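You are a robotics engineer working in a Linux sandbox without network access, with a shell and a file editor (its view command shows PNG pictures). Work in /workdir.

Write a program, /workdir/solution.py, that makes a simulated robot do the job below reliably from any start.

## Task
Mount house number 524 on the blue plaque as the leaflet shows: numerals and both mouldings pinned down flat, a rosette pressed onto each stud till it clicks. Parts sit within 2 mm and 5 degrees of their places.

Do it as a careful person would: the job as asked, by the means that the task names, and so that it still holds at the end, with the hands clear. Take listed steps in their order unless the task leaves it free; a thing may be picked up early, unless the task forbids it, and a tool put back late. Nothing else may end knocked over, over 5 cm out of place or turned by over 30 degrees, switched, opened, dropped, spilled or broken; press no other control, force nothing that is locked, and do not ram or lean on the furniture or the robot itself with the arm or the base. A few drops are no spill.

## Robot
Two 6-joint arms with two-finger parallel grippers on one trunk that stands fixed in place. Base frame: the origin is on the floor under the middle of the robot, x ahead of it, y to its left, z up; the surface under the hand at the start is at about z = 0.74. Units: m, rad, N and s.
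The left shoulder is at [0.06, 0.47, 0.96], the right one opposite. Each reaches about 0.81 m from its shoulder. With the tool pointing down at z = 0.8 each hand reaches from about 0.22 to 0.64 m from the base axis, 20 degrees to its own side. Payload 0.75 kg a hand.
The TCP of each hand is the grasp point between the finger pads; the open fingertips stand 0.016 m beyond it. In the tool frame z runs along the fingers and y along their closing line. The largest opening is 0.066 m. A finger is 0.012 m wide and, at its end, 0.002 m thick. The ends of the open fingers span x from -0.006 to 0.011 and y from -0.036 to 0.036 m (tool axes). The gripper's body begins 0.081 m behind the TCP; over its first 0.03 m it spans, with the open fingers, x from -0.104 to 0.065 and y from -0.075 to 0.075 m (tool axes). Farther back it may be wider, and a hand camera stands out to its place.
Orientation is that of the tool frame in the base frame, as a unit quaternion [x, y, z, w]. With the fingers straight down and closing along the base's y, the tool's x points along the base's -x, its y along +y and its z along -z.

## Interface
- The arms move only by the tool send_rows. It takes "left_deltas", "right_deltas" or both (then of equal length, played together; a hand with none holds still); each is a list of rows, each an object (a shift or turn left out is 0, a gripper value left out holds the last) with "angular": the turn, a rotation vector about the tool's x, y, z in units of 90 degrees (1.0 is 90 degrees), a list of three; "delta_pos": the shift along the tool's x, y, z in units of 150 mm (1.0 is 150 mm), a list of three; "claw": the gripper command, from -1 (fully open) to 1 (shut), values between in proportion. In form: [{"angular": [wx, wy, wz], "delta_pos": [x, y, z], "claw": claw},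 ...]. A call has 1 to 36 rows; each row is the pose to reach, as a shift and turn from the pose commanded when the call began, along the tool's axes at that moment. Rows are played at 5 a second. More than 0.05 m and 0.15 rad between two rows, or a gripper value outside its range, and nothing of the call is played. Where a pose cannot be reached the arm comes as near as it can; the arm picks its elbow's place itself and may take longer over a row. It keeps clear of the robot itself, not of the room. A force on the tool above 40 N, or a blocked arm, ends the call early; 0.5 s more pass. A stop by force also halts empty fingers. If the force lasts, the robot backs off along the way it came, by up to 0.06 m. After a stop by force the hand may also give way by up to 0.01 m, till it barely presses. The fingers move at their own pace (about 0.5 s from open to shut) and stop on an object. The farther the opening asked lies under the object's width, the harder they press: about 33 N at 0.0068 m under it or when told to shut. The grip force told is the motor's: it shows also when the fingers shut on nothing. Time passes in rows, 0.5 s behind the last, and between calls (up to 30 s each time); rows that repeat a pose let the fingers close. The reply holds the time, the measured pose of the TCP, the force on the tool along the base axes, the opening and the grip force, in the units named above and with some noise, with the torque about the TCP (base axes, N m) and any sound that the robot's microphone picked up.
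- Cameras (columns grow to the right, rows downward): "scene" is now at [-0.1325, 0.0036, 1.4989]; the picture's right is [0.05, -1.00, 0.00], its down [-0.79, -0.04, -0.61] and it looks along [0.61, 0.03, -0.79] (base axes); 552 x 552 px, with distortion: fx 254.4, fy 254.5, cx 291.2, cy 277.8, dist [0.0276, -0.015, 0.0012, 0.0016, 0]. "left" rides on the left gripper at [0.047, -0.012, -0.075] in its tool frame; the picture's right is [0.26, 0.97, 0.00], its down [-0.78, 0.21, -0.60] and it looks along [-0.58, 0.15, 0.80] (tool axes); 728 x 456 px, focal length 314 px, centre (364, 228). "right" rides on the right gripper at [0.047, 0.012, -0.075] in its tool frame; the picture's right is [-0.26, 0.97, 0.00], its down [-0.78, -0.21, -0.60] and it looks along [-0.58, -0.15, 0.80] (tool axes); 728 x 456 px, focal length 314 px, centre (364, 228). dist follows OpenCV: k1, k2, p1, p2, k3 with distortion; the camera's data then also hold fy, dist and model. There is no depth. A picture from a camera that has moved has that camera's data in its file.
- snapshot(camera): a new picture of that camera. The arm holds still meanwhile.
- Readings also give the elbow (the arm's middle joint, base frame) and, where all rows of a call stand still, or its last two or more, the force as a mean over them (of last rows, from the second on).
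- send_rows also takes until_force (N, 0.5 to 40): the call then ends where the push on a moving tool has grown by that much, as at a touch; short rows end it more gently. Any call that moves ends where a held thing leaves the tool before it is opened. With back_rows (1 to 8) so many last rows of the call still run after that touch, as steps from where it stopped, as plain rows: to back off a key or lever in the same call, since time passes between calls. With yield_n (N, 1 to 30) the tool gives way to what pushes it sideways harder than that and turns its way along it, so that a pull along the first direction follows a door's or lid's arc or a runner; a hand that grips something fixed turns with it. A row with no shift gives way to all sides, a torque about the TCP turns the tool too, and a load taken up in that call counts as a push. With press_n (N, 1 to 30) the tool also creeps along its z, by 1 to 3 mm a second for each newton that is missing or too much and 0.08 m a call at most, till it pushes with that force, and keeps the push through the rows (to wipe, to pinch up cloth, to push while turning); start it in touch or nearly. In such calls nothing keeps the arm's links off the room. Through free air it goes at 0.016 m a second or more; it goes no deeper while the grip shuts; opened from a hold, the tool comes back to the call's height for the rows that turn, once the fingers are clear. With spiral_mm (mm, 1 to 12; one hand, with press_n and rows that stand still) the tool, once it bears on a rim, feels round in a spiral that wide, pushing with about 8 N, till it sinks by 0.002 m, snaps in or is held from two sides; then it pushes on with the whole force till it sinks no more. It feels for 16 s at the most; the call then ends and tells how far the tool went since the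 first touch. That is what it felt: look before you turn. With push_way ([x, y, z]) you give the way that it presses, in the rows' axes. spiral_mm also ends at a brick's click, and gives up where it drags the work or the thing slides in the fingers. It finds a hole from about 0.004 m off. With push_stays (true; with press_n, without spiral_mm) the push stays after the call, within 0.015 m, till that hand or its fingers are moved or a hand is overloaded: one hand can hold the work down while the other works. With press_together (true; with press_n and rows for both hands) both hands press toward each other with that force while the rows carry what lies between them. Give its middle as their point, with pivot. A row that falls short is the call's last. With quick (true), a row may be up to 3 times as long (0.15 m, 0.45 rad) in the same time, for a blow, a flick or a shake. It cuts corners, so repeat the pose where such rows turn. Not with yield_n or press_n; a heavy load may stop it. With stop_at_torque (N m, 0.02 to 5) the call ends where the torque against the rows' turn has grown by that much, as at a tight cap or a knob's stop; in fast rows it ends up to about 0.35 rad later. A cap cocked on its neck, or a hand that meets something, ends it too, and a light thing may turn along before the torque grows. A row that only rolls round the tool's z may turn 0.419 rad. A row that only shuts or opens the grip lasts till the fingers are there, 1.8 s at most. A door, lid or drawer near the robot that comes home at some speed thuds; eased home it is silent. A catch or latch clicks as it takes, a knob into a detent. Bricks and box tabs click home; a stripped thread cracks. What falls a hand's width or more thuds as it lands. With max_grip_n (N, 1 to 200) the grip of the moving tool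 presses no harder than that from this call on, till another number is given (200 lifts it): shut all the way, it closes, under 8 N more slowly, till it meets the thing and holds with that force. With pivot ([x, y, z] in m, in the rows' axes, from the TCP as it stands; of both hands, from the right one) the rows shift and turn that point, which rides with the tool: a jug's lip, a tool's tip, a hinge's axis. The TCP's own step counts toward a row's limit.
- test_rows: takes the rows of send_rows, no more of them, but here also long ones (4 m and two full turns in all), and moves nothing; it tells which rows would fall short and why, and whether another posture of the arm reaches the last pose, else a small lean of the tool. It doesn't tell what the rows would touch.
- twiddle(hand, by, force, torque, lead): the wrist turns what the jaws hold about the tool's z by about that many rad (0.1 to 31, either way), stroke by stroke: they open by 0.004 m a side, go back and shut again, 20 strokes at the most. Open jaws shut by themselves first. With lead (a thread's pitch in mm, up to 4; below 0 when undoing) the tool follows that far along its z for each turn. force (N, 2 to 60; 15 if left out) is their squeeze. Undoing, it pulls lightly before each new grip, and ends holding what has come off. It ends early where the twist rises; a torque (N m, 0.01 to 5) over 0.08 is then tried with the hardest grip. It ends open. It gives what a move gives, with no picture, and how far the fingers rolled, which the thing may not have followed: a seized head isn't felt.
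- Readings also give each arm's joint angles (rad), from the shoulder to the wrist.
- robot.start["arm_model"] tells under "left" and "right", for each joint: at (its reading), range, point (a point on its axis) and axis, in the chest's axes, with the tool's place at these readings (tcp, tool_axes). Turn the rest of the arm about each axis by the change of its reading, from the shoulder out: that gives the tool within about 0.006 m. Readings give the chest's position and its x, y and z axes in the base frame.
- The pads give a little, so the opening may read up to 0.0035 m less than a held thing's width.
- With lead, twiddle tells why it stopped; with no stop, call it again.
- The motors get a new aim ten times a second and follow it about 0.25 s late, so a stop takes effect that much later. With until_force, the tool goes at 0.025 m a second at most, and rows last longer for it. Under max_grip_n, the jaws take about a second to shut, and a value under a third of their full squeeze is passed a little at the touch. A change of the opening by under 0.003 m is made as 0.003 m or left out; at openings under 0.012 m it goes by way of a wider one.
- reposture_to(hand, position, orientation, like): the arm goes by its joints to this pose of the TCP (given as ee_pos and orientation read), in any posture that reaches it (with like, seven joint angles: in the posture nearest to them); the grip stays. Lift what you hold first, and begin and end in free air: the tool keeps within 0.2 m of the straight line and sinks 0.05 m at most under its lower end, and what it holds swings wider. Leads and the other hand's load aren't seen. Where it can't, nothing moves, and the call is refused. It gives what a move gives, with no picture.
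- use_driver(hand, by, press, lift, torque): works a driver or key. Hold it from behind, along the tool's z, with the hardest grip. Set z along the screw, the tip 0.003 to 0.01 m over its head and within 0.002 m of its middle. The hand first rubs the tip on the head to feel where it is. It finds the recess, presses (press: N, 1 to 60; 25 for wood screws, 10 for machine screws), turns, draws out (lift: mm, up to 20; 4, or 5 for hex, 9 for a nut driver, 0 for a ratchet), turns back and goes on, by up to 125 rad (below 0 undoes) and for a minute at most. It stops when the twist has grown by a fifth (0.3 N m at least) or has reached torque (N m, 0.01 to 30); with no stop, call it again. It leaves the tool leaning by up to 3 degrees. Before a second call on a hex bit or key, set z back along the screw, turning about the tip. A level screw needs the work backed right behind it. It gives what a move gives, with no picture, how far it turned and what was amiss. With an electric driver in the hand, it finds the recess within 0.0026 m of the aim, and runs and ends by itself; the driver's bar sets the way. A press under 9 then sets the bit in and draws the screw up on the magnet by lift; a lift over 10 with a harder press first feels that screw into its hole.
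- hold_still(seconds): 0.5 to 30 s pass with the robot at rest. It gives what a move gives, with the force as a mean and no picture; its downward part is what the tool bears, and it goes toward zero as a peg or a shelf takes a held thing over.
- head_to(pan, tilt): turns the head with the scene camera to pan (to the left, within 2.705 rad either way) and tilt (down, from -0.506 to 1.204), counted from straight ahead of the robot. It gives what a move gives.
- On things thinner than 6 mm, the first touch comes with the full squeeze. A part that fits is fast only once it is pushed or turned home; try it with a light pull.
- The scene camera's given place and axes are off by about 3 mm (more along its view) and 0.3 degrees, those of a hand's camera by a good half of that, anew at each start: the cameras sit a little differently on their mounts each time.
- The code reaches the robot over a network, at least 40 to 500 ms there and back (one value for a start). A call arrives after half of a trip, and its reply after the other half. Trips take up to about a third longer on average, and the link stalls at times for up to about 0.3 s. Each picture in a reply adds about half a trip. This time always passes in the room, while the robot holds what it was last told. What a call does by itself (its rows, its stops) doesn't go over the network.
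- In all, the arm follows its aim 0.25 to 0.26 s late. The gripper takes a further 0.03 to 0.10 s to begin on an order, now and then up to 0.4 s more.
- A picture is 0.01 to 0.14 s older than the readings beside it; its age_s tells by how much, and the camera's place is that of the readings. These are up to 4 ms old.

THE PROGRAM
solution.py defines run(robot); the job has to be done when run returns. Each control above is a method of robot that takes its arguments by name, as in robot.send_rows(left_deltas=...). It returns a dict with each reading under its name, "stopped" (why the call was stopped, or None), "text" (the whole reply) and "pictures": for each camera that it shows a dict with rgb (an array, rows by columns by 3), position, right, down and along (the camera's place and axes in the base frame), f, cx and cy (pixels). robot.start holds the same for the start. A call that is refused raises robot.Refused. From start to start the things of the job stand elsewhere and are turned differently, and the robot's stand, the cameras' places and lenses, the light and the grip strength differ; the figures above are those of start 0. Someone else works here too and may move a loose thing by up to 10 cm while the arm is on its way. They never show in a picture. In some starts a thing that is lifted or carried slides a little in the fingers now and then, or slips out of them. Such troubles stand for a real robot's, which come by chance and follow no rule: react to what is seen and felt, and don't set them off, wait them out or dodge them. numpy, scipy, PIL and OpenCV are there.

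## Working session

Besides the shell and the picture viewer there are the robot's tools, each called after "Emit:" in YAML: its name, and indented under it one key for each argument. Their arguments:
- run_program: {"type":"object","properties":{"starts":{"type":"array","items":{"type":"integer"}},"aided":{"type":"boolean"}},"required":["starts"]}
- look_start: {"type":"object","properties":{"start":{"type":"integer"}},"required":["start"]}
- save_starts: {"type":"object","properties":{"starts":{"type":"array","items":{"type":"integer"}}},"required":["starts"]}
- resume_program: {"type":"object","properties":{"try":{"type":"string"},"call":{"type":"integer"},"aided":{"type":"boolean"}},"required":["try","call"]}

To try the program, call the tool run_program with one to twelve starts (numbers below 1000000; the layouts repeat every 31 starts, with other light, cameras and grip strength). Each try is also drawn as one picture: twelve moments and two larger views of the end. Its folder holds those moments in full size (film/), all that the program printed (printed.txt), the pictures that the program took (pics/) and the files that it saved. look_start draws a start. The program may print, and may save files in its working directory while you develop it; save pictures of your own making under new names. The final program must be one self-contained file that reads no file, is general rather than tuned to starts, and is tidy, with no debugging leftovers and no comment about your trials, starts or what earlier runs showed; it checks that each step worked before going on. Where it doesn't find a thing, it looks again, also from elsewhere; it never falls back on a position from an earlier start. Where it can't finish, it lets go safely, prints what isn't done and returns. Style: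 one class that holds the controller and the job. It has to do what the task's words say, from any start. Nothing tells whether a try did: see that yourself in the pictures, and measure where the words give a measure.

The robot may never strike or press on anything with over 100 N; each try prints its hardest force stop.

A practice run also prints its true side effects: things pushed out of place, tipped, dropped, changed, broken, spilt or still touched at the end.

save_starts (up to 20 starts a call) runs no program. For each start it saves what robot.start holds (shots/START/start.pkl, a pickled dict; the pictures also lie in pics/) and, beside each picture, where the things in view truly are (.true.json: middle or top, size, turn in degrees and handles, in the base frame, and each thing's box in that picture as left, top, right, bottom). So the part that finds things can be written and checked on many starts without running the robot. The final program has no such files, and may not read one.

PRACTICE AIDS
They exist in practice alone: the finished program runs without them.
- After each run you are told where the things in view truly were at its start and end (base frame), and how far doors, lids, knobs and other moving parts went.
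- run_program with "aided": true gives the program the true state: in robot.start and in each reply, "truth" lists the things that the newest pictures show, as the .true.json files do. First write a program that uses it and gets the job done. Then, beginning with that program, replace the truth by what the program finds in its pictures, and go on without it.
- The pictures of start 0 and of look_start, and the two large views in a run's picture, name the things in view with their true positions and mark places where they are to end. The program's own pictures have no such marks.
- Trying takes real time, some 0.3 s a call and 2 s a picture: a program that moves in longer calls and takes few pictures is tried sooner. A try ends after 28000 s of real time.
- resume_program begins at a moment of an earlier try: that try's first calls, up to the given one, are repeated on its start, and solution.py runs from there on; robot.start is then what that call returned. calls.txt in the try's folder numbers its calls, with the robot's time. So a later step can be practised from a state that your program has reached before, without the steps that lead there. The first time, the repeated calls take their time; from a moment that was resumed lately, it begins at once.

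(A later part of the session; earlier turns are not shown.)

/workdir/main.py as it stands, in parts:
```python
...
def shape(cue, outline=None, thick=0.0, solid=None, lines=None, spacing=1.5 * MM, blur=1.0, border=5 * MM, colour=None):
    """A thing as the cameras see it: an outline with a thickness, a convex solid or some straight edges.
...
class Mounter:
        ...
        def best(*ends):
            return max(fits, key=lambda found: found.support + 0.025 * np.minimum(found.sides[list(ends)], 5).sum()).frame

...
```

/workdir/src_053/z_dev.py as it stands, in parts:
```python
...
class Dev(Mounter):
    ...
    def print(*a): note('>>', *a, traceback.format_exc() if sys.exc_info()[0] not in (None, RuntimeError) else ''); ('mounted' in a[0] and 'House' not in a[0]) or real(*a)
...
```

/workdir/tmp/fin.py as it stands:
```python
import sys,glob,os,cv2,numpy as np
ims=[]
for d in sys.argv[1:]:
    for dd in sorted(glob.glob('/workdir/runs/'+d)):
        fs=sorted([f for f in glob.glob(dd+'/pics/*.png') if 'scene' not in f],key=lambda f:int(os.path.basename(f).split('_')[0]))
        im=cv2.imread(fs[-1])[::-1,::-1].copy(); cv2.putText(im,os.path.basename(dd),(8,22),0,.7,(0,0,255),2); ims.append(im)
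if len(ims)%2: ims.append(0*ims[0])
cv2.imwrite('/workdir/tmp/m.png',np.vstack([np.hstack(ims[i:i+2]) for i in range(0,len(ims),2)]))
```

Emit:
run_program:
  starts: [137,138,139,140,141,142,143,144,145,146,147,148]

```text
start 137: the program ran to its end; ended at 647 s after 378 calls; force stops 0; side effects: none; picture: runs/053_start137/film.png
truly, at the start (base frame, m): blue house plaque middle [0.457, -0.021, 0.752], turned -161.0 degrees; numeral five middle [0.585, 0.243, 0.755], turned -78.0 degrees; numeral two middle [0.469, 0.255, 0.755], turned -78.0 degrees; numeral four middle [0.552, 0.396, 0.755], turned -78.0 degrees; gold moulding middle [0.54, -0.332, 0.755], turned 10.0 degrees; gold moulding middle [0.549, -0.386, 0.755], turned 10.0 degrees; gold rosette middle [0.476, -0.474, 0.75], turned 100.0 degrees; gold rosette middle [0.533, -0.465, 0.75], turned 100.0 degrees; gold rosette middle [0.59, -0.455, 0.75], turned 100.0 degrees; gold rosette middle [0.647, -0.445, 0.75], turned 100.0 degrees; numeral three middle [0.452, 0.337, 0.755], turned -78.0 degrees; numeral tray middle [0.515, 0.308, 0.747], turned -78.0 degrees; trim tray middle [0.551, -0.401, 0.747], turned -80.0 degrees; numeral seven middle [0.568, 0.319, 0.755], turned -78.0 degrees
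truly, at the end (base frame, m): blue house plaque middle [0.412, -0.149, 0.752], turned 165.0 degrees; numeral five middle [0.482, -0.156, 0.76], turned 165.0 degrees; numeral two middle [0.415, -0.137, 0.76], turned 165.0 degrees; numeral four middle [0.347, -0.119, 0.76], turned 165.0 degrees; gold moulding middle [0.428, -0.088, 0.76], turned -15.0 degrees; gold moulding middle [0.401, -0.187, 0.76], turned -15.0 degrees; gold rosette middle [0.267, -0.146, 0.765], turned 153.0 degrees; gold rosette middle [0.291, -0.057, 0.765], turned -176.0 degrees; gold rosette middle [0.538, -0.218, 0.765], turned 126.0 degrees; gold rosette middle [0.562, -0.13, 0.765], turned 153.0 degrees; orange t-shirt middle [0.497, -0.64, 0.775], its own corners (two of the hem, then the upper outer ends) [[0.416, -0.635, 0.742], [0.492, -0.617, 0.741], [0.513, -0.738, 0.741], [0.436, -0.567, 0.743]], the middle of its top edge [0.589, -0.693, 0.742], 17% lying open; numeral three middle [0.452, 0.337, 0.755], turned -78.0 degrees; trim tray middle [0.552, -0.4, 0.747], turned -81.0 degrees; numeral tray middle [0.515, 0.308, 0.747], turned -78.0 degrees; numeral seven middle [0.569, 0.319, 0.755], turned -78.0 degrees
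numeral 5: mounted
numeral 2: mounted
numeral 4: mounted
lower moulding: mounted
upper moulding: mounted
lower left rosette: mounted
upper left rosette: mounted
lower right rosette: mounted
upper right rosette: mounted
House number 524 is mounted.

start 138: the program ran to its end; ended at 599 s after 353 calls; force stops 0; side effects: none; picture: runs/053_start138/film.png
truly, at the start (base frame, m): blue house plaque middle [0.505, -0.063, 0.752], turned -56.0 degrees; numeral five middle [0.539, 0.215, 0.755], turned -113.0 degrees; numeral two middle [0.452, 0.291, 0.755], turned -113.0 degrees; numeral four middle [0.6, 0.358, 0.755], turned -113.0 degrees; gold moulding middle [0.575, -0.372, 0.755], turned 0.0 degrees; gold moulding middle [0.575, -0.427, 0.755], turned 0.0 degrees; gold rosette middle [0.488, -0.501, 0.75], turned 90.0 degrees; gold rosette middle [0.546, -0.502, 0.75], turned 90.0 degrees; gold rosette middle [0.604, -0.502, 0.75], turned 90.0 degrees; numeral three middle [0.485, 0.368, 0.755], turned -113.0 degrees; numeral tray middle [0.519, 0.308, 0.747], turned -113.0 degrees; orange t-shirt middle [0.497, -0.69, 0.775], its own corners (two of the hem, then the upper outer ends) [[0.416, -0.685, 0.742], [0.492, -0.667, 0.741], [0.513, -0.788, 0.741], [0.436, -0.617, 0.743]], the middle of its top edge [0.589, -0.743, 0.742], 17% lying open; numeral seven middle [0.57, 0.287, 0.755], turned -113.0 degrees
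truly, at the end (base frame, m): blue house plaque middle [0.383, -0.089, 0.752], turned -71.0 degrees; numeral five middle [0.349, -0.026, 0.76], turned -71.0 degrees; numeral two middle [0.372, -0.093, 0.76], turned -71.0 degrees; numeral four middle [0.395, -0.159, 0.76], turned -71.0 degrees; gold moulding middle [0.42, -0.076, 0.76], turned 109.0 degrees; gold moulding middle [0.324, -0.109, 0.76], turned 109.0 degrees; gold rosette middle [0.375, -0.24, 0.765], turned 148.0 degrees; gold rosette middle [0.461, -0.21, 0.765], turned 119.0 degrees; gold rosette middle [0.283, 0.024, 0.765], turned 178.0 degrees; gold rosette middle [0.369, 0.054, 0.765], turned -145.0 degrees; orange t-shirt middle [0.497, -0.69, 0.775], its own corners (two of the hem, then the upper outer ends) [[0.416, -0.685, 0.742], [0.492, -0.667, 0.741], [0.513, -0.788, 0.741], [0.436, -0.617, 0.743]], the middle of its top edge [0.589, -0.743, 0.742], 17% lying open; numeral three middle [0.485, 0.368, 0.755], turned -113.0 degrees; trim tray middle [0.575, -0.442, 0.747], turned -90.0 degrees; numeral tray middle [0.519, 0.308, 0.747], turned -113.0 degrees; numeral seven middle [0.569, 0.287, 0.755], turned -113.0 degrees
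numeral 5: mounted
numeral 2: mounted
numeral 4: mounted
upper moulding: mounted
lower moulding: mounted
upper left rosette: the part is no longer where it was; trying again
upper left rosette: mounted
lower left rosette: mounted
upper right rosette: mounted
lower right rosette: mounted
House number 524 is mounted.

start 139: the program ran to its end; ended at 675 s after 375 calls; force stops 0; side effects: none; picture: runs/053_start139/film.png
truly, at the start (base frame, m): blue house plaque middle [0.472, 0.12, 0.752], turned -161.0 degrees; numeral five middle [0.562, 0.361, 0.755], turned -97.0 degrees; numeral two middle [0.456, 0.409, 0.755], turned -97.0 degrees; numeral four middle [0.58, 0.516, 0.755], turned -97.0 degrees; gold moulding middle [0.579, -0.211, 0.755], turned 3.0 degrees; gold moulding middle [0.581, -0.266, 0.755], turned 3.0 degrees; gold rosette middle [0.498, -0.345, 0.75], turned 93.0 degrees; gold rosette middle [0.556, -0.343, 0.75], turned 93.0 degrees; gold rosette middle [0.614, -0.34, 0.75], turned 93.0 degrees; gold rosette middle [0.672, -0.337, 0.75], turned 93.0 degrees; trim tray middle [0.582, -0.281, 0.747], turned -87.0 degrees; orange t-shirt middle [0.497, -0.54, 0.775], its own corners (two of the hem, then the upper outer ends) [[0.417, -0.535, 0.742], [0.492, -0.517, 0.741], [0.514, -0.638, 0.741], [0.436, -0.467, 0.743]], the middle of its top edge [0.589, -0.592, 0.742], 17% lying open
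truly, at the end (base frame, m): blue house plaque middle [0.343, -0.074, 0.752], turned -96.0 degrees; numeral five middle [0.339, -0.003, 0.76], turned -96.0 degrees; numeral two middle [0.332, -0.073, 0.76], turned -96.0 degrees; numeral four middle [0.324, -0.142, 0.76], turned -96.0 degrees; gold moulding middle [0.281, -0.067, 0.76], turned 84.0 degrees; gold moulding middle [0.382, -0.078, 0.76], turned 84.0 degrees; gold rosette middle [0.271, -0.207, 0.765], turned -115.0 degrees; gold rosette middle [0.362, -0.217, 0.765], turned 123.0 degrees; gold rosette middle [0.301, 0.071, 0.765], turned 118.0 degrees; gold rosette middle [0.392, 0.061, 0.765], turned 152.0 degrees; orange t-shirt middle [0.497, -0.54, 0.775], its own corners (two of the hem, then the upper outer ends) [[0.417, -0.535, 0.742], [0.492, -0.517, 0.741], [0.514, -0.638, 0.741], [0.436, -0.467, 0.743]], the middle of its top edge [0.589, -0.592, 0.742], 17% lying open; numeral three middle [0.466, 0.492, 0.755], turned -97.0 degrees; numeral tray middle [0.516, 0.444, 0.747], turned -97.0 degrees; numeral seven middle [0.571, 0.438, 0.755], turned -97.0 degrees; trim tray middle [0.583, -0.284, 0.747], turned -87.0 degrees
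numeral 5: mounted
numeral 2: mounted
numeral 4: mounted
lower moulding: mounted
upper moulding: mounted
upper left rosette: mounted
lower left rosette: mounted
upper right rosette: mounted
lower right rosette: mounted
House number 524 is mounted.

start 140: the program ran to its end; ended at 646 s after 349 calls; force stops 0; side effects: none; picture: runs/053_start140/film.png
truly, at the start (base frame, m): blue house plaque middle [0.476, 0.102, 0.752], turned 136.0 degrees; numeral five middle [0.569, 0.364, 0.755], turned -92.0 degrees; numeral two middle [0.46, 0.404, 0.755], turned -92.0 degrees; numeral four middle [0.574, 0.52, 0.755], turned -92.0 degrees; gold moulding middle [0.581, -0.213, 0.755], turned 0.0 degrees; gold moulding middle [0.582, -0.268, 0.755], turned 0.0 degrees; gold rosette middle [0.495, -0.343, 0.75], turned 90.0 degrees; gold rosette middle [0.553, -0.343, 0.75], turned 90.0 degrees; gold rosette middle [0.611, -0.342, 0.75], turned 90.0 degrees; gold rosette middle [0.669, -0.342, 0.75], turned 90.0 degrees; trim tray middle [0.582, -0.283, 0.747], turned -90.0 degrees
truly, at the end (base frame, m): blue house plaque middle [0.415, -0.098, 0.752], turned -179.0 degrees; numeral five middle [0.484, -0.084, 0.76], turned -178.0 degrees; numeral two middle [0.414, -0.085, 0.76], turned -179.0 degrees; numeral four middle [0.345, -0.088, 0.76], turned -179.0 degrees; gold moulding middle [0.414, -0.035, 0.76], turned 1.0 degrees; gold moulding middle [0.416, -0.137, 0.76], turned 1.0 degrees; gold rosette middle [0.276, -0.135, 0.765], turned 131.0 degrees; gold rosette middle [0.273, -0.043, 0.765], turned 123.0 degrees; gold rosette middle [0.556, -0.128, 0.765], turned 123.0 degrees; numeral three middle [0.463, 0.488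, 0.755], turned -92.0 degrees; orange t-shirt middle [0.497, -0.54, 0.775], its own corners (two of the hem, then the upper outer ends) [[0.416, -0.535, 0.742], [0.492, -0.517, 0.741], [0.513, -0.638, 0.741], [0.436, -0.467, 0.743]], the middle of its top edge [0.589, -0.593, 0.742], 17% lying open; numeral tray middle [0.517, 0.444, 0.747], turned -92.0 degrees; numeral seven middle [0.572, 0.442, 0.755], turned -92.0 degrees; trim tray middle [0.582, -0.282, 0.747], turned -90.0 degrees
numeral 5: mounted
numeral 2: mounted
numeral 4: mounted
lower moulding: mounted
upper moulding: mounted
lower left rosette: mounted
upper left rosette: mounted
lower right rosette: mounted
upper right rosette: mounted
House number 524 is mounted.

start 141: the program ran to its end; ended at 570 s after 338 calls; force stops 0; side effects: none; picture: runs/053_start141/film.png
truly, at the start (base frame, m): blue house plaque middle [0.496, -0.097, 0.752], turned 163.0 degrees; numeral five middle [0.531, 0.165, 0.755], turned -113.0 degrees; numeral two middle [0.444, 0.242, 0.755], turned -113.0 degrees; numeral four middle [0.593, 0.308, 0.755], turned -113.0 degrees; gold moulding middle [0.522, -0.33, 0.755], turned 10.0 degrees; gold moulding middle [0.531, -0.385, 0.755], turned 10.0 degrees; gold rosette middle [0.458, -0.473, 0.75], turned 100.0 degrees; gold rosette middle [0.516, -0.463, 0.75], turned 100.0 degrees; gold rosette middle [0.573, -0.454, 0.75], turned 100.0 degrees; gold rosette middle [0.63, -0.444, 0.75], turned 100.0 degrees; trim tray middle [0.534, -0.399, 0.747], turned -80.0 degrees; numeral tray middle [0.511, 0.258, 0.747], turned -113.0 degrees; numeral seven middle [0.562, 0.237, 0.755], turned -113.0 degrees; numeral three middle [0.477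, 0.319, 0.755], turned -113.0 degrees
truly, at the end (base frame, m): blue house plaque middle [0.355, -0.087, 0.752], turned 119.0 degrees; numeral five middle [0.399, -0.143, 0.76], turned 119.0 degrees; numeral two middle [0.365, -0.081, 0.76], turned 119.0 degrees; numeral four middle [0.331, -0.02, 0.76], turned 119.0 degrees; gold moulding middle [0.321, -0.106, 0.76], turned 119.0 degrees; gold moulding middle [0.41, -0.057, 0.76], turned 119.0 degrees; gold rosette middle [0.393, -0.226, 0.765], turned 137.0 degrees; gold rosette middle [0.473, -0.182, 0.765], turned 137.0 degrees; gold rosette middle [0.257, 0.019, 0.765], turned 146.0 degrees; gold rosette middle [0.337, 0.063, 0.765], turned 170.0 degrees; orange t-shirt middle [0.497, -0.69, 0.775], its own corners (two of the hem, then the upper outer ends) [[0.416, -0.685, 0.742], [0.492, -0.667, 0.741], [0.513, -0.788, 0.741], [0.436, -0.617, 0.743]], the middle of its top edge [0.589, -0.743, 0.742], 17% lying open; trim tray middle [0.534, -0.399, 0.747], turned -80.0 degrees; numeral three middle [0.478, 0.319, 0.755], turned -114.0 degrees; numeral tray middle [0.512, 0.257, 0.747], turned -114.0 degrees; numeral seven middle [0.562, 0.236, 0.755], turned -114.0 degrees
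numeral 5: mounted
numeral 2: mounted
numeral 4: mounted
lower moulding: mounted
upper moulding: mounted
lower right rosette: mounted
upper right rosette: mounted
lower left rosette: mounted
upper left rosette: mounted
House number 524 is mounted.

start 142: the program ran to its end; ended at 686 s after 400 calls; force stops 0; side effects: none; picture: runs/053_start142/film.png
truly, at the start (base frame, m): blue house plaque middle [0.453, -0.015, 0.752], turned -156.0 degrees; numeral five middle [0.623, 0.277, 0.755], turned -81.0 degrees; numeral two middle [0.508, 0.296, 0.755], turned -81.0 degrees; numeral four middle [0.599, 0.431, 0.755], turned -81.0 degrees; gold moulding middle [0.547, -0.321, 0.755], turned 13.0 degrees; gold moulding middle [0.56, -0.375, 0.755], turned 13.0 degrees; gold rosette middle [0.492, -0.468, 0.75], turned 103.0 degrees; gold rosette middle [0.549, -0.454, 0.75], turned 103.0 degrees; gold rosette middle [0.605, -0.441, 0.75], turned 103.0 degrees; gold rosette middle [0.662, -0.428, 0.75], turned 103.0 degrees; trim tray middle [0.563, -0.389, 0.747], turned -77.0 degrees
truly, at the end (base frame, m): blue house plaque middle [0.416, -0.091, 0.752], turned 174.0 degrees; numeral five middle [0.487, -0.087, 0.76], turned 174.0 degrees; numeral two middle [0.417, -0.08, 0.76], turned 174.0 degrees; numeral four middle [0.348, -0.072, 0.76], turned 174.0 degrees; gold moulding middle [0.422, -0.029, 0.76], turned -6.0 degrees; gold moulding middle [0.412, -0.13, 0.76], turned -6.0 degrees; gold rosette middle [0.273, -0.111, 0.765], turned 167.0 degrees; gold rosette middle [0.283, -0.019, 0.765], turned 169.0 degrees; gold rosette middle [0.552, -0.14, 0.765], turned 138.0 degrees; gold rosette middle [0.561, -0.048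, 0.765], turned 109.0 degrees; orange t-shirt middle [0.497, -0.64, 0.775], its own corners (two of the hem, then the upper outer ends) [[0.416, -0.635, 0.742], [0.492, -0.617, 0.741], [0.513, -0.738, 0.741], [0.436, -0.567, 0.743]], the middle of its top edge [0.589, -0.693, 0.742], 17% lying open; numeral three middle [0.496, 0.379, 0.755], turned -81.0 degrees; numeral tray middle [0.556, 0.346, 0.747], turned -81.0 degrees; trim tray middle [0.566, -0.38, 0.747], turned -76.0 degrees; numeral seven middle [0.611, 0.354, 0.755], turned -81.0 degrees
numeral 5: mounted
numeral 2: mounted
numeral 4: mounted
lower moulding: mounted
upper moulding: mounted
lower left rosette: mounted
upper left rosette: mounted
lower right rosette: mounted
upper right rosette: mounted
House number 524 is mounted.

start 143: the program ran to its end; ended at 635 s after 352 calls; force stops 0; side effects: none; picture: runs/053_start143/film.png
truly, at the start (base frame, m): blue house plaque middle [0.48, -0.032, 0.752], turned 160.0 degrees; numeral five middle [0.598, 0.303, 0.755], turned -85.0 degrees; numeral two middle [0.485, 0.328, 0.755], turned -85.0 degrees; gold moulding middle [0.576, -0.275, 0.755], turned 5.0 degrees; gold moulding middle [0.581, -0.33, 0.755], turned 5.0 degrees; gold rosette middle [0.501, -0.412, 0.75], turned 95.0 degrees; gold rosette middle [0.559, -0.407, 0.75], turned 95.0 degrees; gold rosette middle [0.616, -0.402, 0.75], turned 95.0 degrees; gold rosette middle [0.674, -0.397, 0.75], turned 95.0 degrees; trim tray middle [0.582, -0.345, 0.747], turned -85.0 degrees; orange t-shirt middle [0.497, -0.59, 0.775], its own corners (two of the hem, then the upper outer ends) [[0.416, -0.585, 0.742], [0.492, -0.567, 0.741], [0.513, -0.688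, 0.741], [0.436, -0.517, 0.743]], the middle of its top edge [0.589, -0.643, 0.742], 17% lying open
truly, at the end (base frame, m): blue house plaque middle [0.422, -0.099, 0.752], turned -175.0 degrees; numeral five middle [0.491, -0.082, 0.76], turned -175.0 degrees; numeral two middle [0.421, -0.087, 0.76], turned -176.0 degrees; numeral four middle [0.351, -0.093, 0.76], turned -176.0 degrees; gold moulding middle [0.417, -0.037, 0.76], turned 5.0 degrees; gold moulding middle [0.425, -0.138, 0.76], turned 5.0 degrees; gold rosette middle [0.285, -0.145, 0.765], turned 138.0 degrees; gold rosette middle [0.278, -0.053, 0.765], turned 138.0 degrees; gold rosette middle [0.564, -0.122, 0.765], turned 130.0 degrees; gold rosette middle [0.557, -0.031, 0.765], turned 137.0 degrees; orange t-shirt middle [0.497, -0.59, 0.775], its own corners (two of the hem, then the upper outer ends) [[0.416, -0.585, 0.742], [0.492, -0.567, 0.741], [0.513, -0.688, 0.741], [0.436, -0.517, 0.743]], the middle of its top edge [0.589, -0.643, 0.742], 17% lying open; numeral three middle [0.478, 0.412, 0.755], turned -85.0 degrees; numeral tray middle [0.536, 0.375, 0.747], turned -85.0 degrees; numeral seven middle [0.591, 0.38, 0.755], turned -85.0 degrees; trim tray middle [0.582, -0.344, 0.747], turned -85.0 degrees
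numeral 5: mounted
numeral 2: mounted
numeral 4: mounted
lower moulding: mounted
upper moulding: mounted
lower left rosette: mounted
upper left rosette: mounted
lower right rosette: mounted
upper right rosette: mounted
House number 524 is mounted.

start 144: the program ran to its end; ended at 733 s after 412 calls; force stops 0; side effects: none; picture: runs/053_start144/film.png
truly, at the start (base frame, m): blue house plaque middle [0.446, -0.101, 0.752], turned 174.0 degrees; numeral five middle [0.615, 0.22, 0.755], turned -77.0 degrees; numeral two middle [0.499, 0.231, 0.755], turned -77.0 degrees; numeral four middle [0.581, 0.372, 0.755], turned -77.0 degrees; gold moulding middle [0.579, -0.308, 0.755], turned 5.0 degrees; gold moulding middle [0.584, -0.363, 0.755], turned 5.0 degrees; gold rosette middle [0.504, -0.445, 0.75], turned 95.0 degrees; gold rosette middle [0.562, -0.44, 0.75], turned 95.0 degrees; gold rosette middle [0.619, -0.435, 0.75], turned 95.0 degrees; gold rosette middle [0.677, -0.43, 0.75], turned 95.0 degrees; trim tray middle [0.585, -0.378, 0.747], turned -85.0 degrees; orange t-shirt middle [0.497, -0.64, 0.775], its own corners (two of the hem, then the upper outer ends) [[0.416, -0.635, 0.742], [0.492, -0.617, 0.741], [0.513, -0.738, 0.741], [0.436, -0.567, 0.743]], the middle of its top edge [0.589, -0.693, 0.742], 17% lying open; numeral three middle [0.481, 0.313, 0.755], turned -77.0 degrees; numeral tray middle [0.544, 0.284, 0.747], turned -77.0 degrees; numeral seven middle [0.598, 0.296, 0.755], turned -77.0 degrees
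truly, at the end (base frame, m): blue house plaque middle [0.346, -0.091, 0.752], turned 117.0 degrees; numeral five middle [0.388, -0.148, 0.76], turned 117.0 degrees; numeral two middle [0.357, -0.086, 0.76], turned 117.0 degrees; numeral four middle [0.325, -0.023, 0.76], turned 117.0 degrees; gold moulding middle [0.402, -0.063, 0.76], turned 117.0 degrees; gold moulding middle [0.311, -0.109, 0.76], turned -63.0 degrees; gold rosette middle [0.379, -0.232, 0.765], turned 129.0 degrees; gold rosette middle [0.461, -0.19, 0.765], turned 130.0 degrees; gold rosette middle [0.253, 0.018, 0.765], turned 131.0 degrees; gold rosette middle [0.335, 0.06, 0.765], turned 160.0 degrees; orange t-shirt middle [0.497, -0.64, 0.775], its own corners (two of the hem, then the upper outer ends) [[0.416, -0.635, 0.742], [0.492, -0.617, 0.741], [0.513, -0.738, 0.741], [0.436, -0.567, 0.743]], the middle of its top edge [0.589, -0.693, 0.742], 17% lying open; numeral three middle [0.481, 0.312, 0.755], turned -78.0 degrees; trim tray middle [0.585, -0.378, 0.747], turned -85.0 degrees; numeral tray middle [0.544, 0.283, 0.747], turned -78.0 degrees; numeral seven middle [0.598, 0.295, 0.755], turned -78.0 degrees
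numeral 5: mounted
numeral 2: mounted
numeral 4: mounted
lower moulding: mounted
upper moulding: stopped in row 10 (right hand): the held thing left the tool; the commanded pose is now the measured one; trying again
upper moulding: the part is no longer where it was; trying again
upper moulding: the part is no longer where it was; trying again
upper moulding: mounted
lower right rosette: mounted
upper right rosette: mounted
lower left rosette: mounted
upper left rosette: mounted
House number 524 is mounted.

start 145: the program ran to its end; ended at 771 s after 406 calls; force stops 0; side effects: none; picture: runs/053_start145/film.png
truly, at the start (base frame, m): blue house plaque middle [0.551, -0.019, 0.752], turned -93.0 degrees; numeral five middle [0.564, 0.229, 0.755], turned -90.0 degrees; numeral two middle [0.453, 0.264, 0.755], turned -90.0 degrees; numeral four middle [0.563, 0.385, 0.755], turned -90.0 degrees; gold moulding middle [0.547, -0.325, 0.755], turned 10.0 degrees; gold moulding middle [0.557, -0.379, 0.755], turned 10.0 degrees; gold rosette middle [0.484, -0.468, 0.75], turned 100.0 degrees; gold rosette middle [0.541, -0.458, 0.75], turned 100.0 degrees; gold rosette middle [0.598, -0.448, 0.75], turned 100.0 degrees; gold rosette middle [0.655, -0.438, 0.75], turned 100.0 degrees; trim tray middle [0.559, -0.394, 0.747], turned -80.0 degrees; orange t-shirt middle [0.497, -0.64, 0.775], its own corners (two of the hem, then the upper outer ends) [[0.416, -0.635, 0.742], [0.492, -0.617, 0.741], [0.513, -0.738, 0.741], [0.436, -0.567, 0.743]], the middle of its top edge [0.589, -0.693, 0.742], 17% lying open; numeral tray middle [0.508, 0.306, 0.747], turned -90.0 degrees; numeral three middle [0.453, 0.348, 0.755], turned -90.0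 degrees; numeral seven middle [0.563, 0.307, 0.755], turned -90.0 degrees
truly, at the end (base frame, m): blue house plaque middle [0.383, -0.077, 0.752], turned -69.0 degrees; numeral five middle [0.347, -0.016, 0.76], turned -69.0 degrees; numeral two middle [0.372, -0.081, 0.76], turned -69.0 degrees; numeral four middle [0.398, -0.146, 0.76], turned -69.0 degrees; gold moulding middle [0.325, -0.1, 0.76], turned 111.0 degrees; gold moulding middle [0.42, -0.063, 0.76], turned 111.0 degrees; gold rosette middle [0.38, -0.229, 0.765], turned 160.0 degrees; gold rosette middle [0.466, -0.195, 0.765], turned 143.0 degrees; gold rosette middle [0.365, 0.066, 0.765], turned 161.0 degrees; gold rosette middle [0.279, 0.032, 0.765], turned -99.0 degrees; orange t-shirt middle [0.497, -0.64, 0.775], its own corners (two of the hem, then the upper outer ends) [[0.416, -0.635, 0.742], [0.492, -0.617, 0.741], [0.513, -0.738, 0.741], [0.436, -0.567, 0.743]], the middle of its top edge [0.589, -0.693, 0.742], 17% lying open; numeral three middle [0.453, 0.348, 0.755], turned -90.0 degrees; trim tray middle [0.559, -0.394, 0.747], turned -80.0 degrees; numeral tray middle [0.508, 0.306, 0.747], turned -90.0 degrees; numeral seven middle [0.563, 0.307, 0.755], turned -90.0 degrees
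numeral 5: mounted
numeral 2: mounted
numeral 4: mounted
lower moulding: mounted
upper moulding: mounted
lower left rosette: the part is no longer where it was; trying again
lower left rosette: mounted
upper left rosette: mounted
upper right rosette: mounted
lower right rosette: mounted
House number 524 is mounted.

start 146: the program ran to its end; ended at 593 s after 336 calls; force stops 0; side effects: none; picture: runs/053_start146/film.png
truly, at the start (base frame, m): blue house plaque middle [0.477, 0.017, 0.752], turned -158.0 degrees; numeral five middle [0.585, 0.253, 0.755], turned -97.0 degrees; numeral two middle [0.48, 0.302, 0.755], turned -97.0 degrees; numeral four middle [0.604, 0.407, 0.755], turned -97.0 degrees; gold moulding middle [0.585, -0.305, 0.755], turned 1.0 degrees; gold moulding middle [0.586, -0.36, 0.755], turned 1.0 degrees; gold rosette middle [0.501, -0.437, 0.75], turned 91.0 degrees; gold rosette middle [0.559, -0.436, 0.75], turned 91.0 degrees; gold rosette middle [0.617, -0.434, 0.75], turned 91.0 degrees; gold rosette middle [0.675, -0.433, 0.75], turned 91.0 degrees; trim tray middle [0.586, -0.375, 0.747], turned -89.0 degrees; orange t-shirt middle [0.497, -0.64, 0.775], its own corners (two of the hem, then the upper outer ends) [[0.416, -0.635, 0.742], [0.492, -0.617, 0.741], [0.513, -0.738, 0.741], [0.436, -0.567, 0.743]], the middle of its top edge [0.589, -0.693, 0.742], 17% lying open
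truly, at the end (base frame, m): blue house plaque middle [0.434, -0.144, 0.752], turned -131.0 degrees; numeral five middle [0.471, -0.084, 0.76], turned -131.0 degrees; numeral two middle [0.425, -0.137, 0.76], turned -131.0 degrees; numeral four middle [0.379, -0.189, 0.76], turned -132.0 degrees; gold moulding middle [0.463, -0.17, 0.76], turned 49.0 degrees; gold moulding middle [0.387, -0.103, 0.76], turned 49.0 degrees; gold rosette middle [0.298, -0.212, 0.765], turned -152.0 degrees; gold rosette middle [0.368, -0.272, 0.765], turned 80.0 degrees; gold rosette middle [0.483, -0.001, 0.765], turned 139.0 degrees; orange t-shirt middle [0.497, -0.64, 0.775], its own corners (two of the hem, then the upper outer ends) [[0.416, -0.635, 0.742], [0.492, -0.617, 0.741], [0.513, -0.738, 0.741], [0.436, -0.567, 0.743]], the middle of its top edge [0.589, -0.693, 0.742], 17% lying open; numeral three middle [0.49, 0.385, 0.755], turned -97.0 degrees; numeral tray middle [0.54, 0.337, 0.747], turned -97.0 degrees; trim tray middle [0.592, -0.38, 0.747], turned -89.0 degrees; numeral seven middle [0.594, 0.33, 0.755], turned -97.0 degrees
numeral 5: mounted
numeral 2: mounted
numeral 4: mounted
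lower moulding: mounted
upper moulding: mounted
upper left rosette: mounted
lower left rosette: mounted
upper right rosette: mounted
lower right rosette: mounted
House number 524 is mounted.

start 147: the program ran to its end; ended at 687 s after 368 calls; force stops 0; side effects: none; picture: runs/053_start147/film.png
truly, at the start (base frame, m): blue house plaque middle [0.486, -0.064, 0.752], turned 177.0 degrees; numeral five middle [0.554, 0.254, 0.755], turned -105.0 degrees; numeral two middle [0.457, 0.318, 0.755], turned -105.0 degrees; numeral four middle [0.595, 0.404, 0.755], turned -105.0 degrees; gold moulding middle [0.559, -0.311, 0.755], turned 9.0 degrees; gold moulding middle [0.568, -0.366, 0.755], turned 9.0 degrees; gold rosette middle [0.493, -0.453, 0.75], turned 99.0 degrees; gold rosette middle [0.55, -0.444, 0.75], turned 99.0 degrees; gold rosette middle [0.607, -0.436, 0.75], turned 99.0 degrees; gold rosette middle [0.665, -0.427, 0.75], turned 99.0 degrees; trim tray middle [0.57, -0.381, 0.747], turned -81.0 degrees; orange t-shirt middle [0.497, -0.64, 0.775], its own corners (two of the hem, then the upper outer ends) [[0.416, -0.635, 0.742], [0.492, -0.617, 0.741], [0.513, -0.738, 0.741], [0.436, -0.567, 0.743]], the middle of its top edge [0.589, -0.693, 0.742], 17% lying open; numeral tray middle [0.522, 0.344, 0.747], turned -105.0 degrees; numeral seven middle [0.575, 0.329, 0.755], turned -105.0 degrees; numeral three middle [0.48, 0.399, 0.755], turned -105.0 degrees
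truly, at the end (base frame, m): blue house plaque middle [0.411, -0.099, 0.752], turned -156.0 degrees; numeral five middle [0.47, -0.06, 0.76], turned -156.0 degrees; numeral two middle [0.406, -0.088, 0.76], turned -156.0 degrees; numeral four middle [0.342, -0.117, 0.76], turned -156.0 degrees; gold moulding middle [0.386, -0.041, 0.76], turned 24.0 degrees; gold moulding middle [0.427, -0.135, 0.76], turned 24.0 degrees; gold rosette middle [0.297, -0.187, 0.765], turned 159.0 degrees; gold rosette middle [0.26, -0.103, 0.765], turned 160.0 degrees; gold rosette middle [0.553, -0.074, 0.765], turned 130.0 degrees; orange t-shirt middle [0.497, -0.64, 0.775], its own corners (two of the hem, then the upper outer ends) [[0.416, -0.635, 0.742], [0.492, -0.617, 0.741], [0.513, -0.738, 0.741], [0.436, -0.567, 0.743]], the middle of its top edge [0.589, -0.693, 0.742], 17% lying open; numeral three middle [0.48, 0.399, 0.755], turned -105.0 degrees; trim tray middle [0.57, -0.379, 0.747], turned -81.0 degrees; numeral tray middle [0.522, 0.344, 0.747], turned -105.0 degrees; numeral seven middle [0.575, 0.329, 0.755], turned -105.0 degrees
numeral 5: mounted
numeral 2: mounted
numeral 4: stopped in row 10 (left hand): the held thing left the tool; the commanded pose is now the measured one; trying again
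numeral 4: mounted
lower moulding: mounted
upper moulding: mounted
lower left rosette: mounted
upper left rosette: mounted
lower right rosette: mounted
upper right rosette: mounted
House number 524 is mounted.

start 148: the program ran to its end; ended at 688 s after 385 calls; force stops 0; side effects: none; picture: runs/053_start148/film.png
truly, at the start (base frame, m): blue house plaque middle [0.568, 0.031, 0.752], turned -92.0 degrees; numeral five middle [0.615, 0.308, 0.755], turned -80.0 degrees; numeral two middle [0.5, 0.324, 0.755], turned -80.0 degrees; numeral four middle [0.588, 0.461, 0.755], turned -80.0 degrees; gold moulding middle [0.606, -0.281, 0.755], turned -10.0 degrees; gold moulding middle [0.596, -0.335, 0.755], turned -10.0 degrees; gold rosette middle [0.497, -0.393, 0.75], turned 80.0 degrees; gold rosette middle [0.554, -0.404, 0.75], turned 80.0 degrees; gold rosette middle [0.611, -0.414, 0.75], turned 80.0 degrees; gold rosette middle [0.668, -0.425, 0.75], turned 80.0 degrees; trim tray middle [0.593, -0.35, 0.747], turned -100.0 degrees; numeral three middle [0.486, 0.407, 0.755], turned -80.0 degrees
truly, at the end (base frame, m): blue house plaque middle [0.383, -0.119, 0.752], turned -93.0 degrees; numeral five middle [0.375, -0.048, 0.76], turned -93.0 degrees; numeral two middle [0.371, -0.118, 0.76], turned -93.0 degrees; numeral four middle [0.368, -0.188, 0.76], turned -93.0 degrees; gold moulding middle [0.32, -0.116, 0.76], turned 87.0 degrees; gold moulding middle [0.422, -0.121, 0.76], turned 87.0 degrees; gold rosette middle [0.41, -0.261, 0.765], turned 24.0 degrees; gold rosette middle [0.332, 0.023, 0.765], turned 54.0 degrees; gold rosette middle [0.424, 0.019, 0.765], turned 54.0 degrees; gold rosette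 middle [0.318, -0.256, 0.765], turned -104.0 degrees; orange t-shirt middle [0.497, -0.59, 0.775], its own corners (two of the hem, then the upper outer ends) [[0.416, -0.585, 0.742], [0.492, -0.567, 0.741], [0.513, -0.688, 0.741], [0.436, -0.517, 0.743]], the middle of its top edge [0.589, -0.643, 0.742], 17% lying open; numeral three middle [0.487, 0.409, 0.755], turned -80.0 degrees; numeral tray middle [0.549, 0.378, 0.747], turned -80.0 degrees; numeral seven middle [0.602, 0.389, 0.755], turned -80.0 degrees; trim tray middle [0.591, -0.352, 0.747], turned -101.0 degrees
numeral 5: mounted
numeral 2: stopped in row 10 (left hand): the held thing left the tool; the commanded pose is now the measured one; trying again
numeral 2: mounted
numeral 4: mounted
lower moulding: mounted
upper moulding: stopped in row 6 (right hand): the held thing left the tool; the commanded pose is now the measured one; trying again
upper moulding: mounted
upper left rosette: mounted
lower left rosette: mounted
upper right rosette: mounted
lower right rosette: mounted
House number 524 is mounted.
```

```bash
cd /workdir; ls runs/053_start140 runs/053_start140/film; tail -3 runs/053_start140/calls.txt | cut -c1-300; for s in $(seq 137 148); do echo -n "$s:$(grep -c 'snap\b' runs/053_start$s/calls.txt) "; done; python3 tmp/fin.py 053_start140 053_start146 053_start147 053_start144
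```

```text
runs/053_start140:
calls.txt
film
film.png
pics
printed.txt
solution.py

runs/053_start140/film:
00_0s.png
01_26s.png
02_63s.png
03_89s.png
04_114s.png
05_146s.png
06_212s.png
07_266s.png
08_334s.png
09_415s.png
10_572s.png
11_646s.png
347 638.9 s send_rows
348 640.0 s send_rows
349 645.8 s send_rows
137:0 138:0 139:0 140:0 141:0 142:0 143:0 144:0 145:0 146:0 147:0 148:0 
```

View /workdir/tmp/m.png

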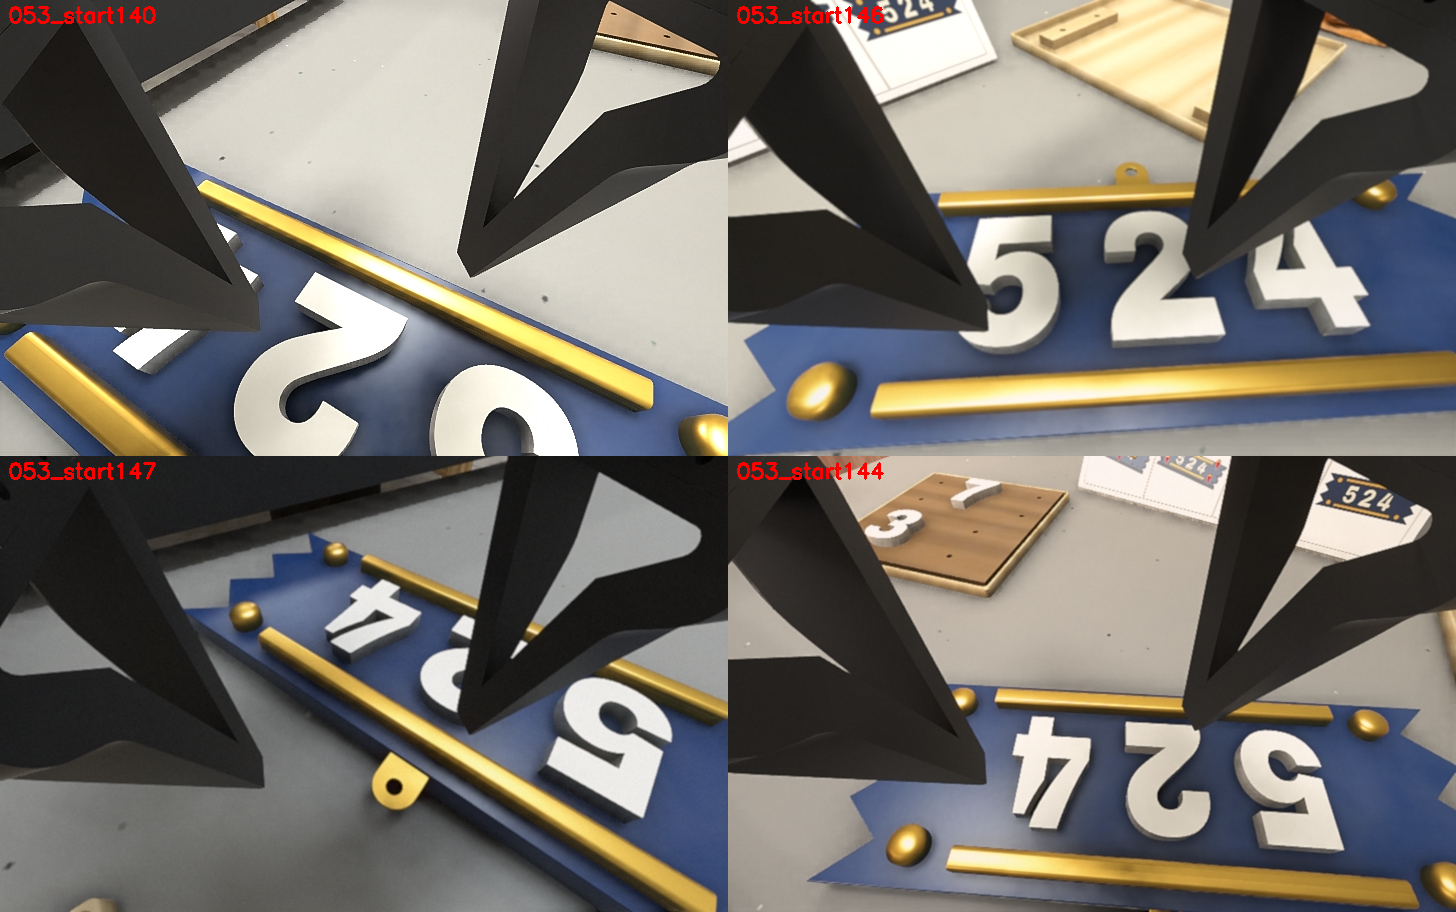

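```bash
cd /workdir; python3 - <<'E'
import cv2,glob,numpy as np
for s in (140,146,147):
    f=sorted(glob.glob(f'runs/053_start{s}/film/11_*'))[0]; print(cv2.imread(f).shape, cv2.imread(f'runs/053_start{s}/film.png').shape)
ims=[]
for s in (140,146,147):
    im=cv2.imread(f'runs/053_start{s}/film.png'); h=im.shape[0]
    ims.append(im[int(h*0.55):])
cv2.imwrite('tmp/m.png',np.vstack(ims))
E
```

```text
(400, 640, 3) (1000, 1280, 3)
(400, 640, 3) (1000, 1280, 3)
(400, 640, 3) (1000, 1280, 3)
```

View /workdir/tmp/m.png

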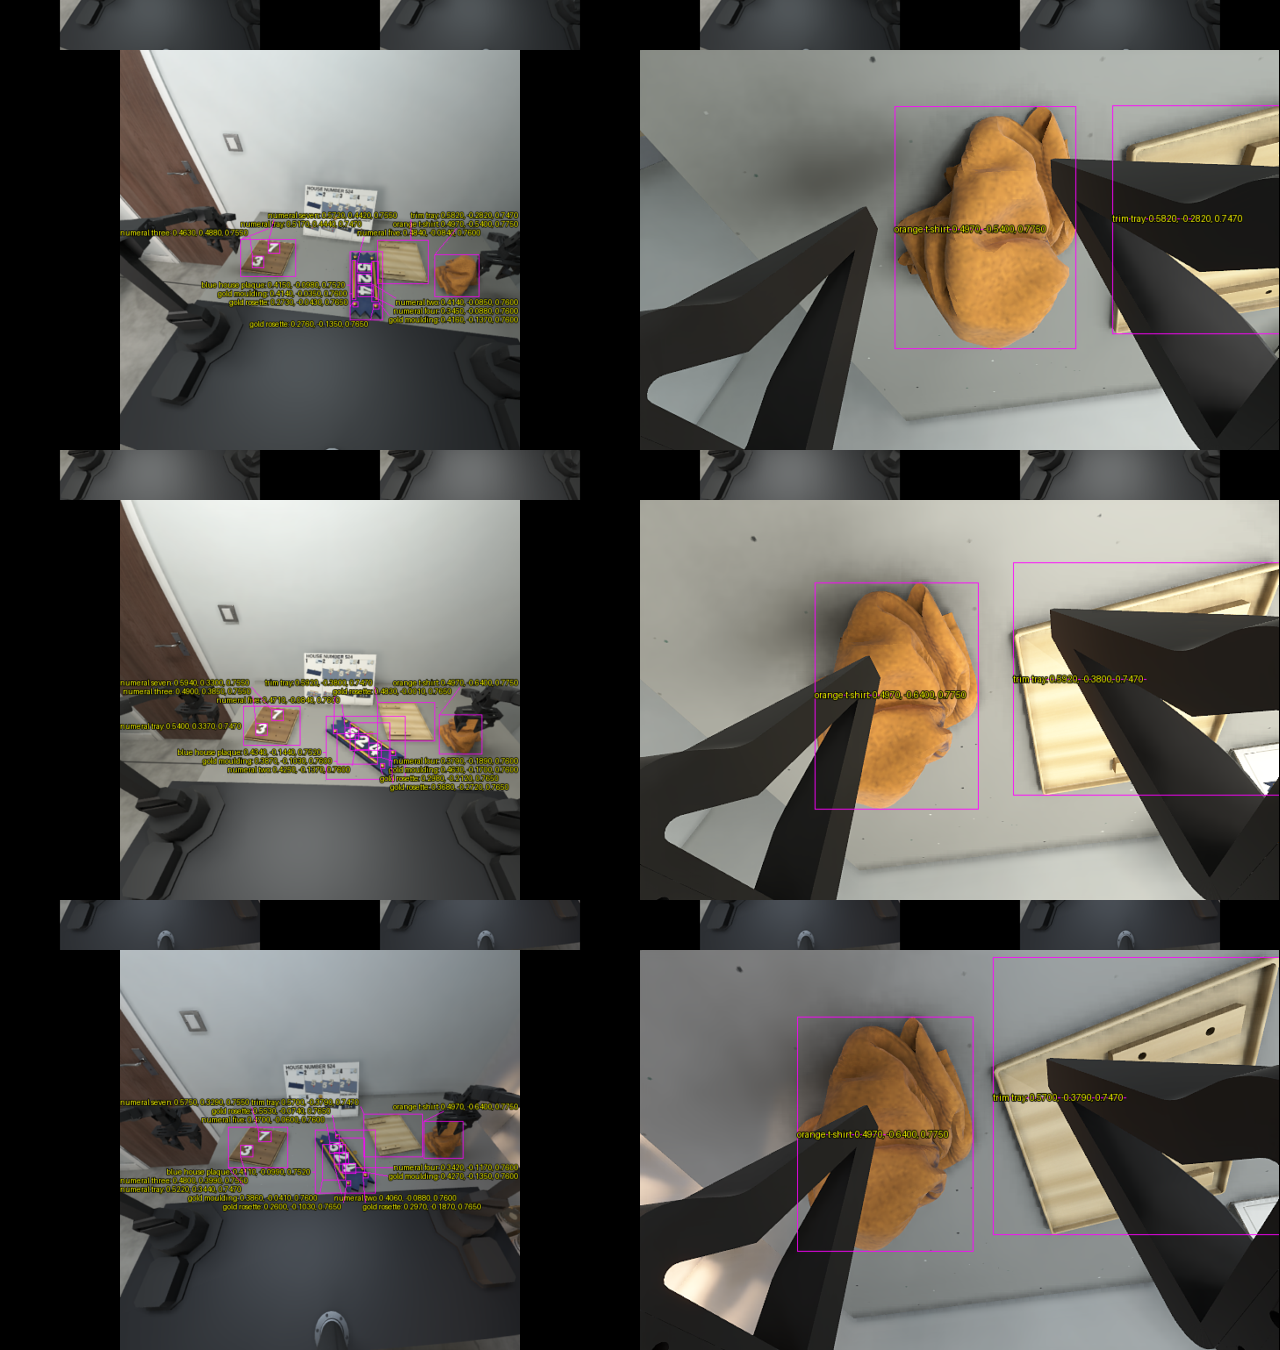

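```bash
cd /workdir; python3 - <<'E'
import cv2,glob,os,numpy as np
rows=[]
for s in (140,146,147):
    fs=sorted([f for f in glob.glob(f'runs/053_start{s}/pics/*right.png')],key=lambda f:int(os.path.basename(f).split('_')[0]))[-6:]
    ims=[]
    for f in fs:
        im=cv2.resize(cv2.imread(f)[::-1,::-1],None,fx=.66,fy=.66,interpolation=cv2.INTER_AREA); cv2.putText(im,f'{s} '+os.path.basename(f),(6,18),0,.55,(0,0,255),2); ims.append(im)
    rows+= [np.hstack(ims[:3]),np.hstack(ims[3:])]
cv2.imwrite('tmp/m.png',np.vstack(rows))
T={137:[(482,-156),(415,-137),(347,-119),(428,-88),(401,-187),(267,-146),(291,-57),(538,-218),(562,-130)],
138:[(349,-26),(372,-93),(395,-159),(420,-76),(324,-109),(375,-240),(461,-210),(283,24),(369,54)],
139:[(339,-3),(332,-73),(324,-142),(281,-67),(382,-78),(271,-207),(362,-217),(301,71),(392,61)],
140:[(484,-84),(414,-85),(345,-88),(414,-35),(416,-137),(276,-135),(273,-43),(556,-128)],
141:[(399,-143),(365,-81),(331,-20),(321,-106),(410,-57),(393,-226),(473,-182),(257,19),(337,63)],
142:[(487,-87),(417,-80),(348,-72),(422,-29),(412,-130),(273,-111),(283,-19),(552,-140),(561,-48)],
143:[(491,-82),(421,-87),(351,-93),(417,-37),(425,-138),(285,-145),(278,-53),(564,-122),(557,-31)],
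144:[(388,-148),(357,-86),(325,-23),(402,-63),(311,-109),(379,-232),(461,-190),(253,18),(335,60)],
145:[(347,-16),(372,-81),(398,-146),(325,-100),(420,-63),(380,-229),(466,-195),(365,66),(279,32)],
146:[(471,-84),(425,-137),(379,-189),(463,-170),(387,-103),(298,-212),(368,-272),(483,-1)],
147:[(470,-60),(406,-88),(342,-117),(386,-41),(427,-135),(297,-187),(260,-103),(553,-74)],
148:[(375,-48),(371,-118),(368,-188),(320,-116),(422,-121),(410,-261),(332,23),(424,19),(318,-256)]}
P={137:(412,-149,165),138:(383,-89,-71),139:(343,-74,-96),140:(415,-98,-179),141:(355,-87,119),142:(416,-91,174),143:(422,-99,-175),144:(346,-91,117),145:(383,-77,-69),146:(434,-144,-131),147:(411,-99,-156),148:(383,-119,-93)}
S=np.array([-70,0,70,51j,-51j,-140+46j,140+46j,-140-46j,140-46j])
for s,L in T.items():
    z=np.array([complex(*p) for p in L]); x,y,a=P[s]; best=None
    for da in np.linspace(-.5,.5,11):
        r=np.exp(1j*np.radians(a+da)); loc=(z-complex(x,y))/r+11.7j
        k=np.abs(loc[:,None]-S).argmin(1); e=np.abs(loc-S[k])
        if best is None or e.max()<best[0]: best=(e.max(),[i for i in range(9) if i not in k])
    print(s,'worst mm',round(best[0],1),'not listed',S[best[1]])
E
```

```text
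137 worst mm 0.9 not listed []
138 worst mm 0.7 not listed []
139 worst mm 0.7 not listed []
140 worst mm 1.5 not listed [-140.-46.j]
141 worst mm 0.7 not listed []
142 worst mm 0.7 not listed []
143 worst mm 0.7 not listed []
144 worst mm 0.9 not listed []
145 worst mm 0.8 not listed []
146 worst mm 0.7 not listed [-140.+46.j]
147 worst mm 0.7 not listed [-140.-46.j]
148 worst mm 0.7 not listed []
```

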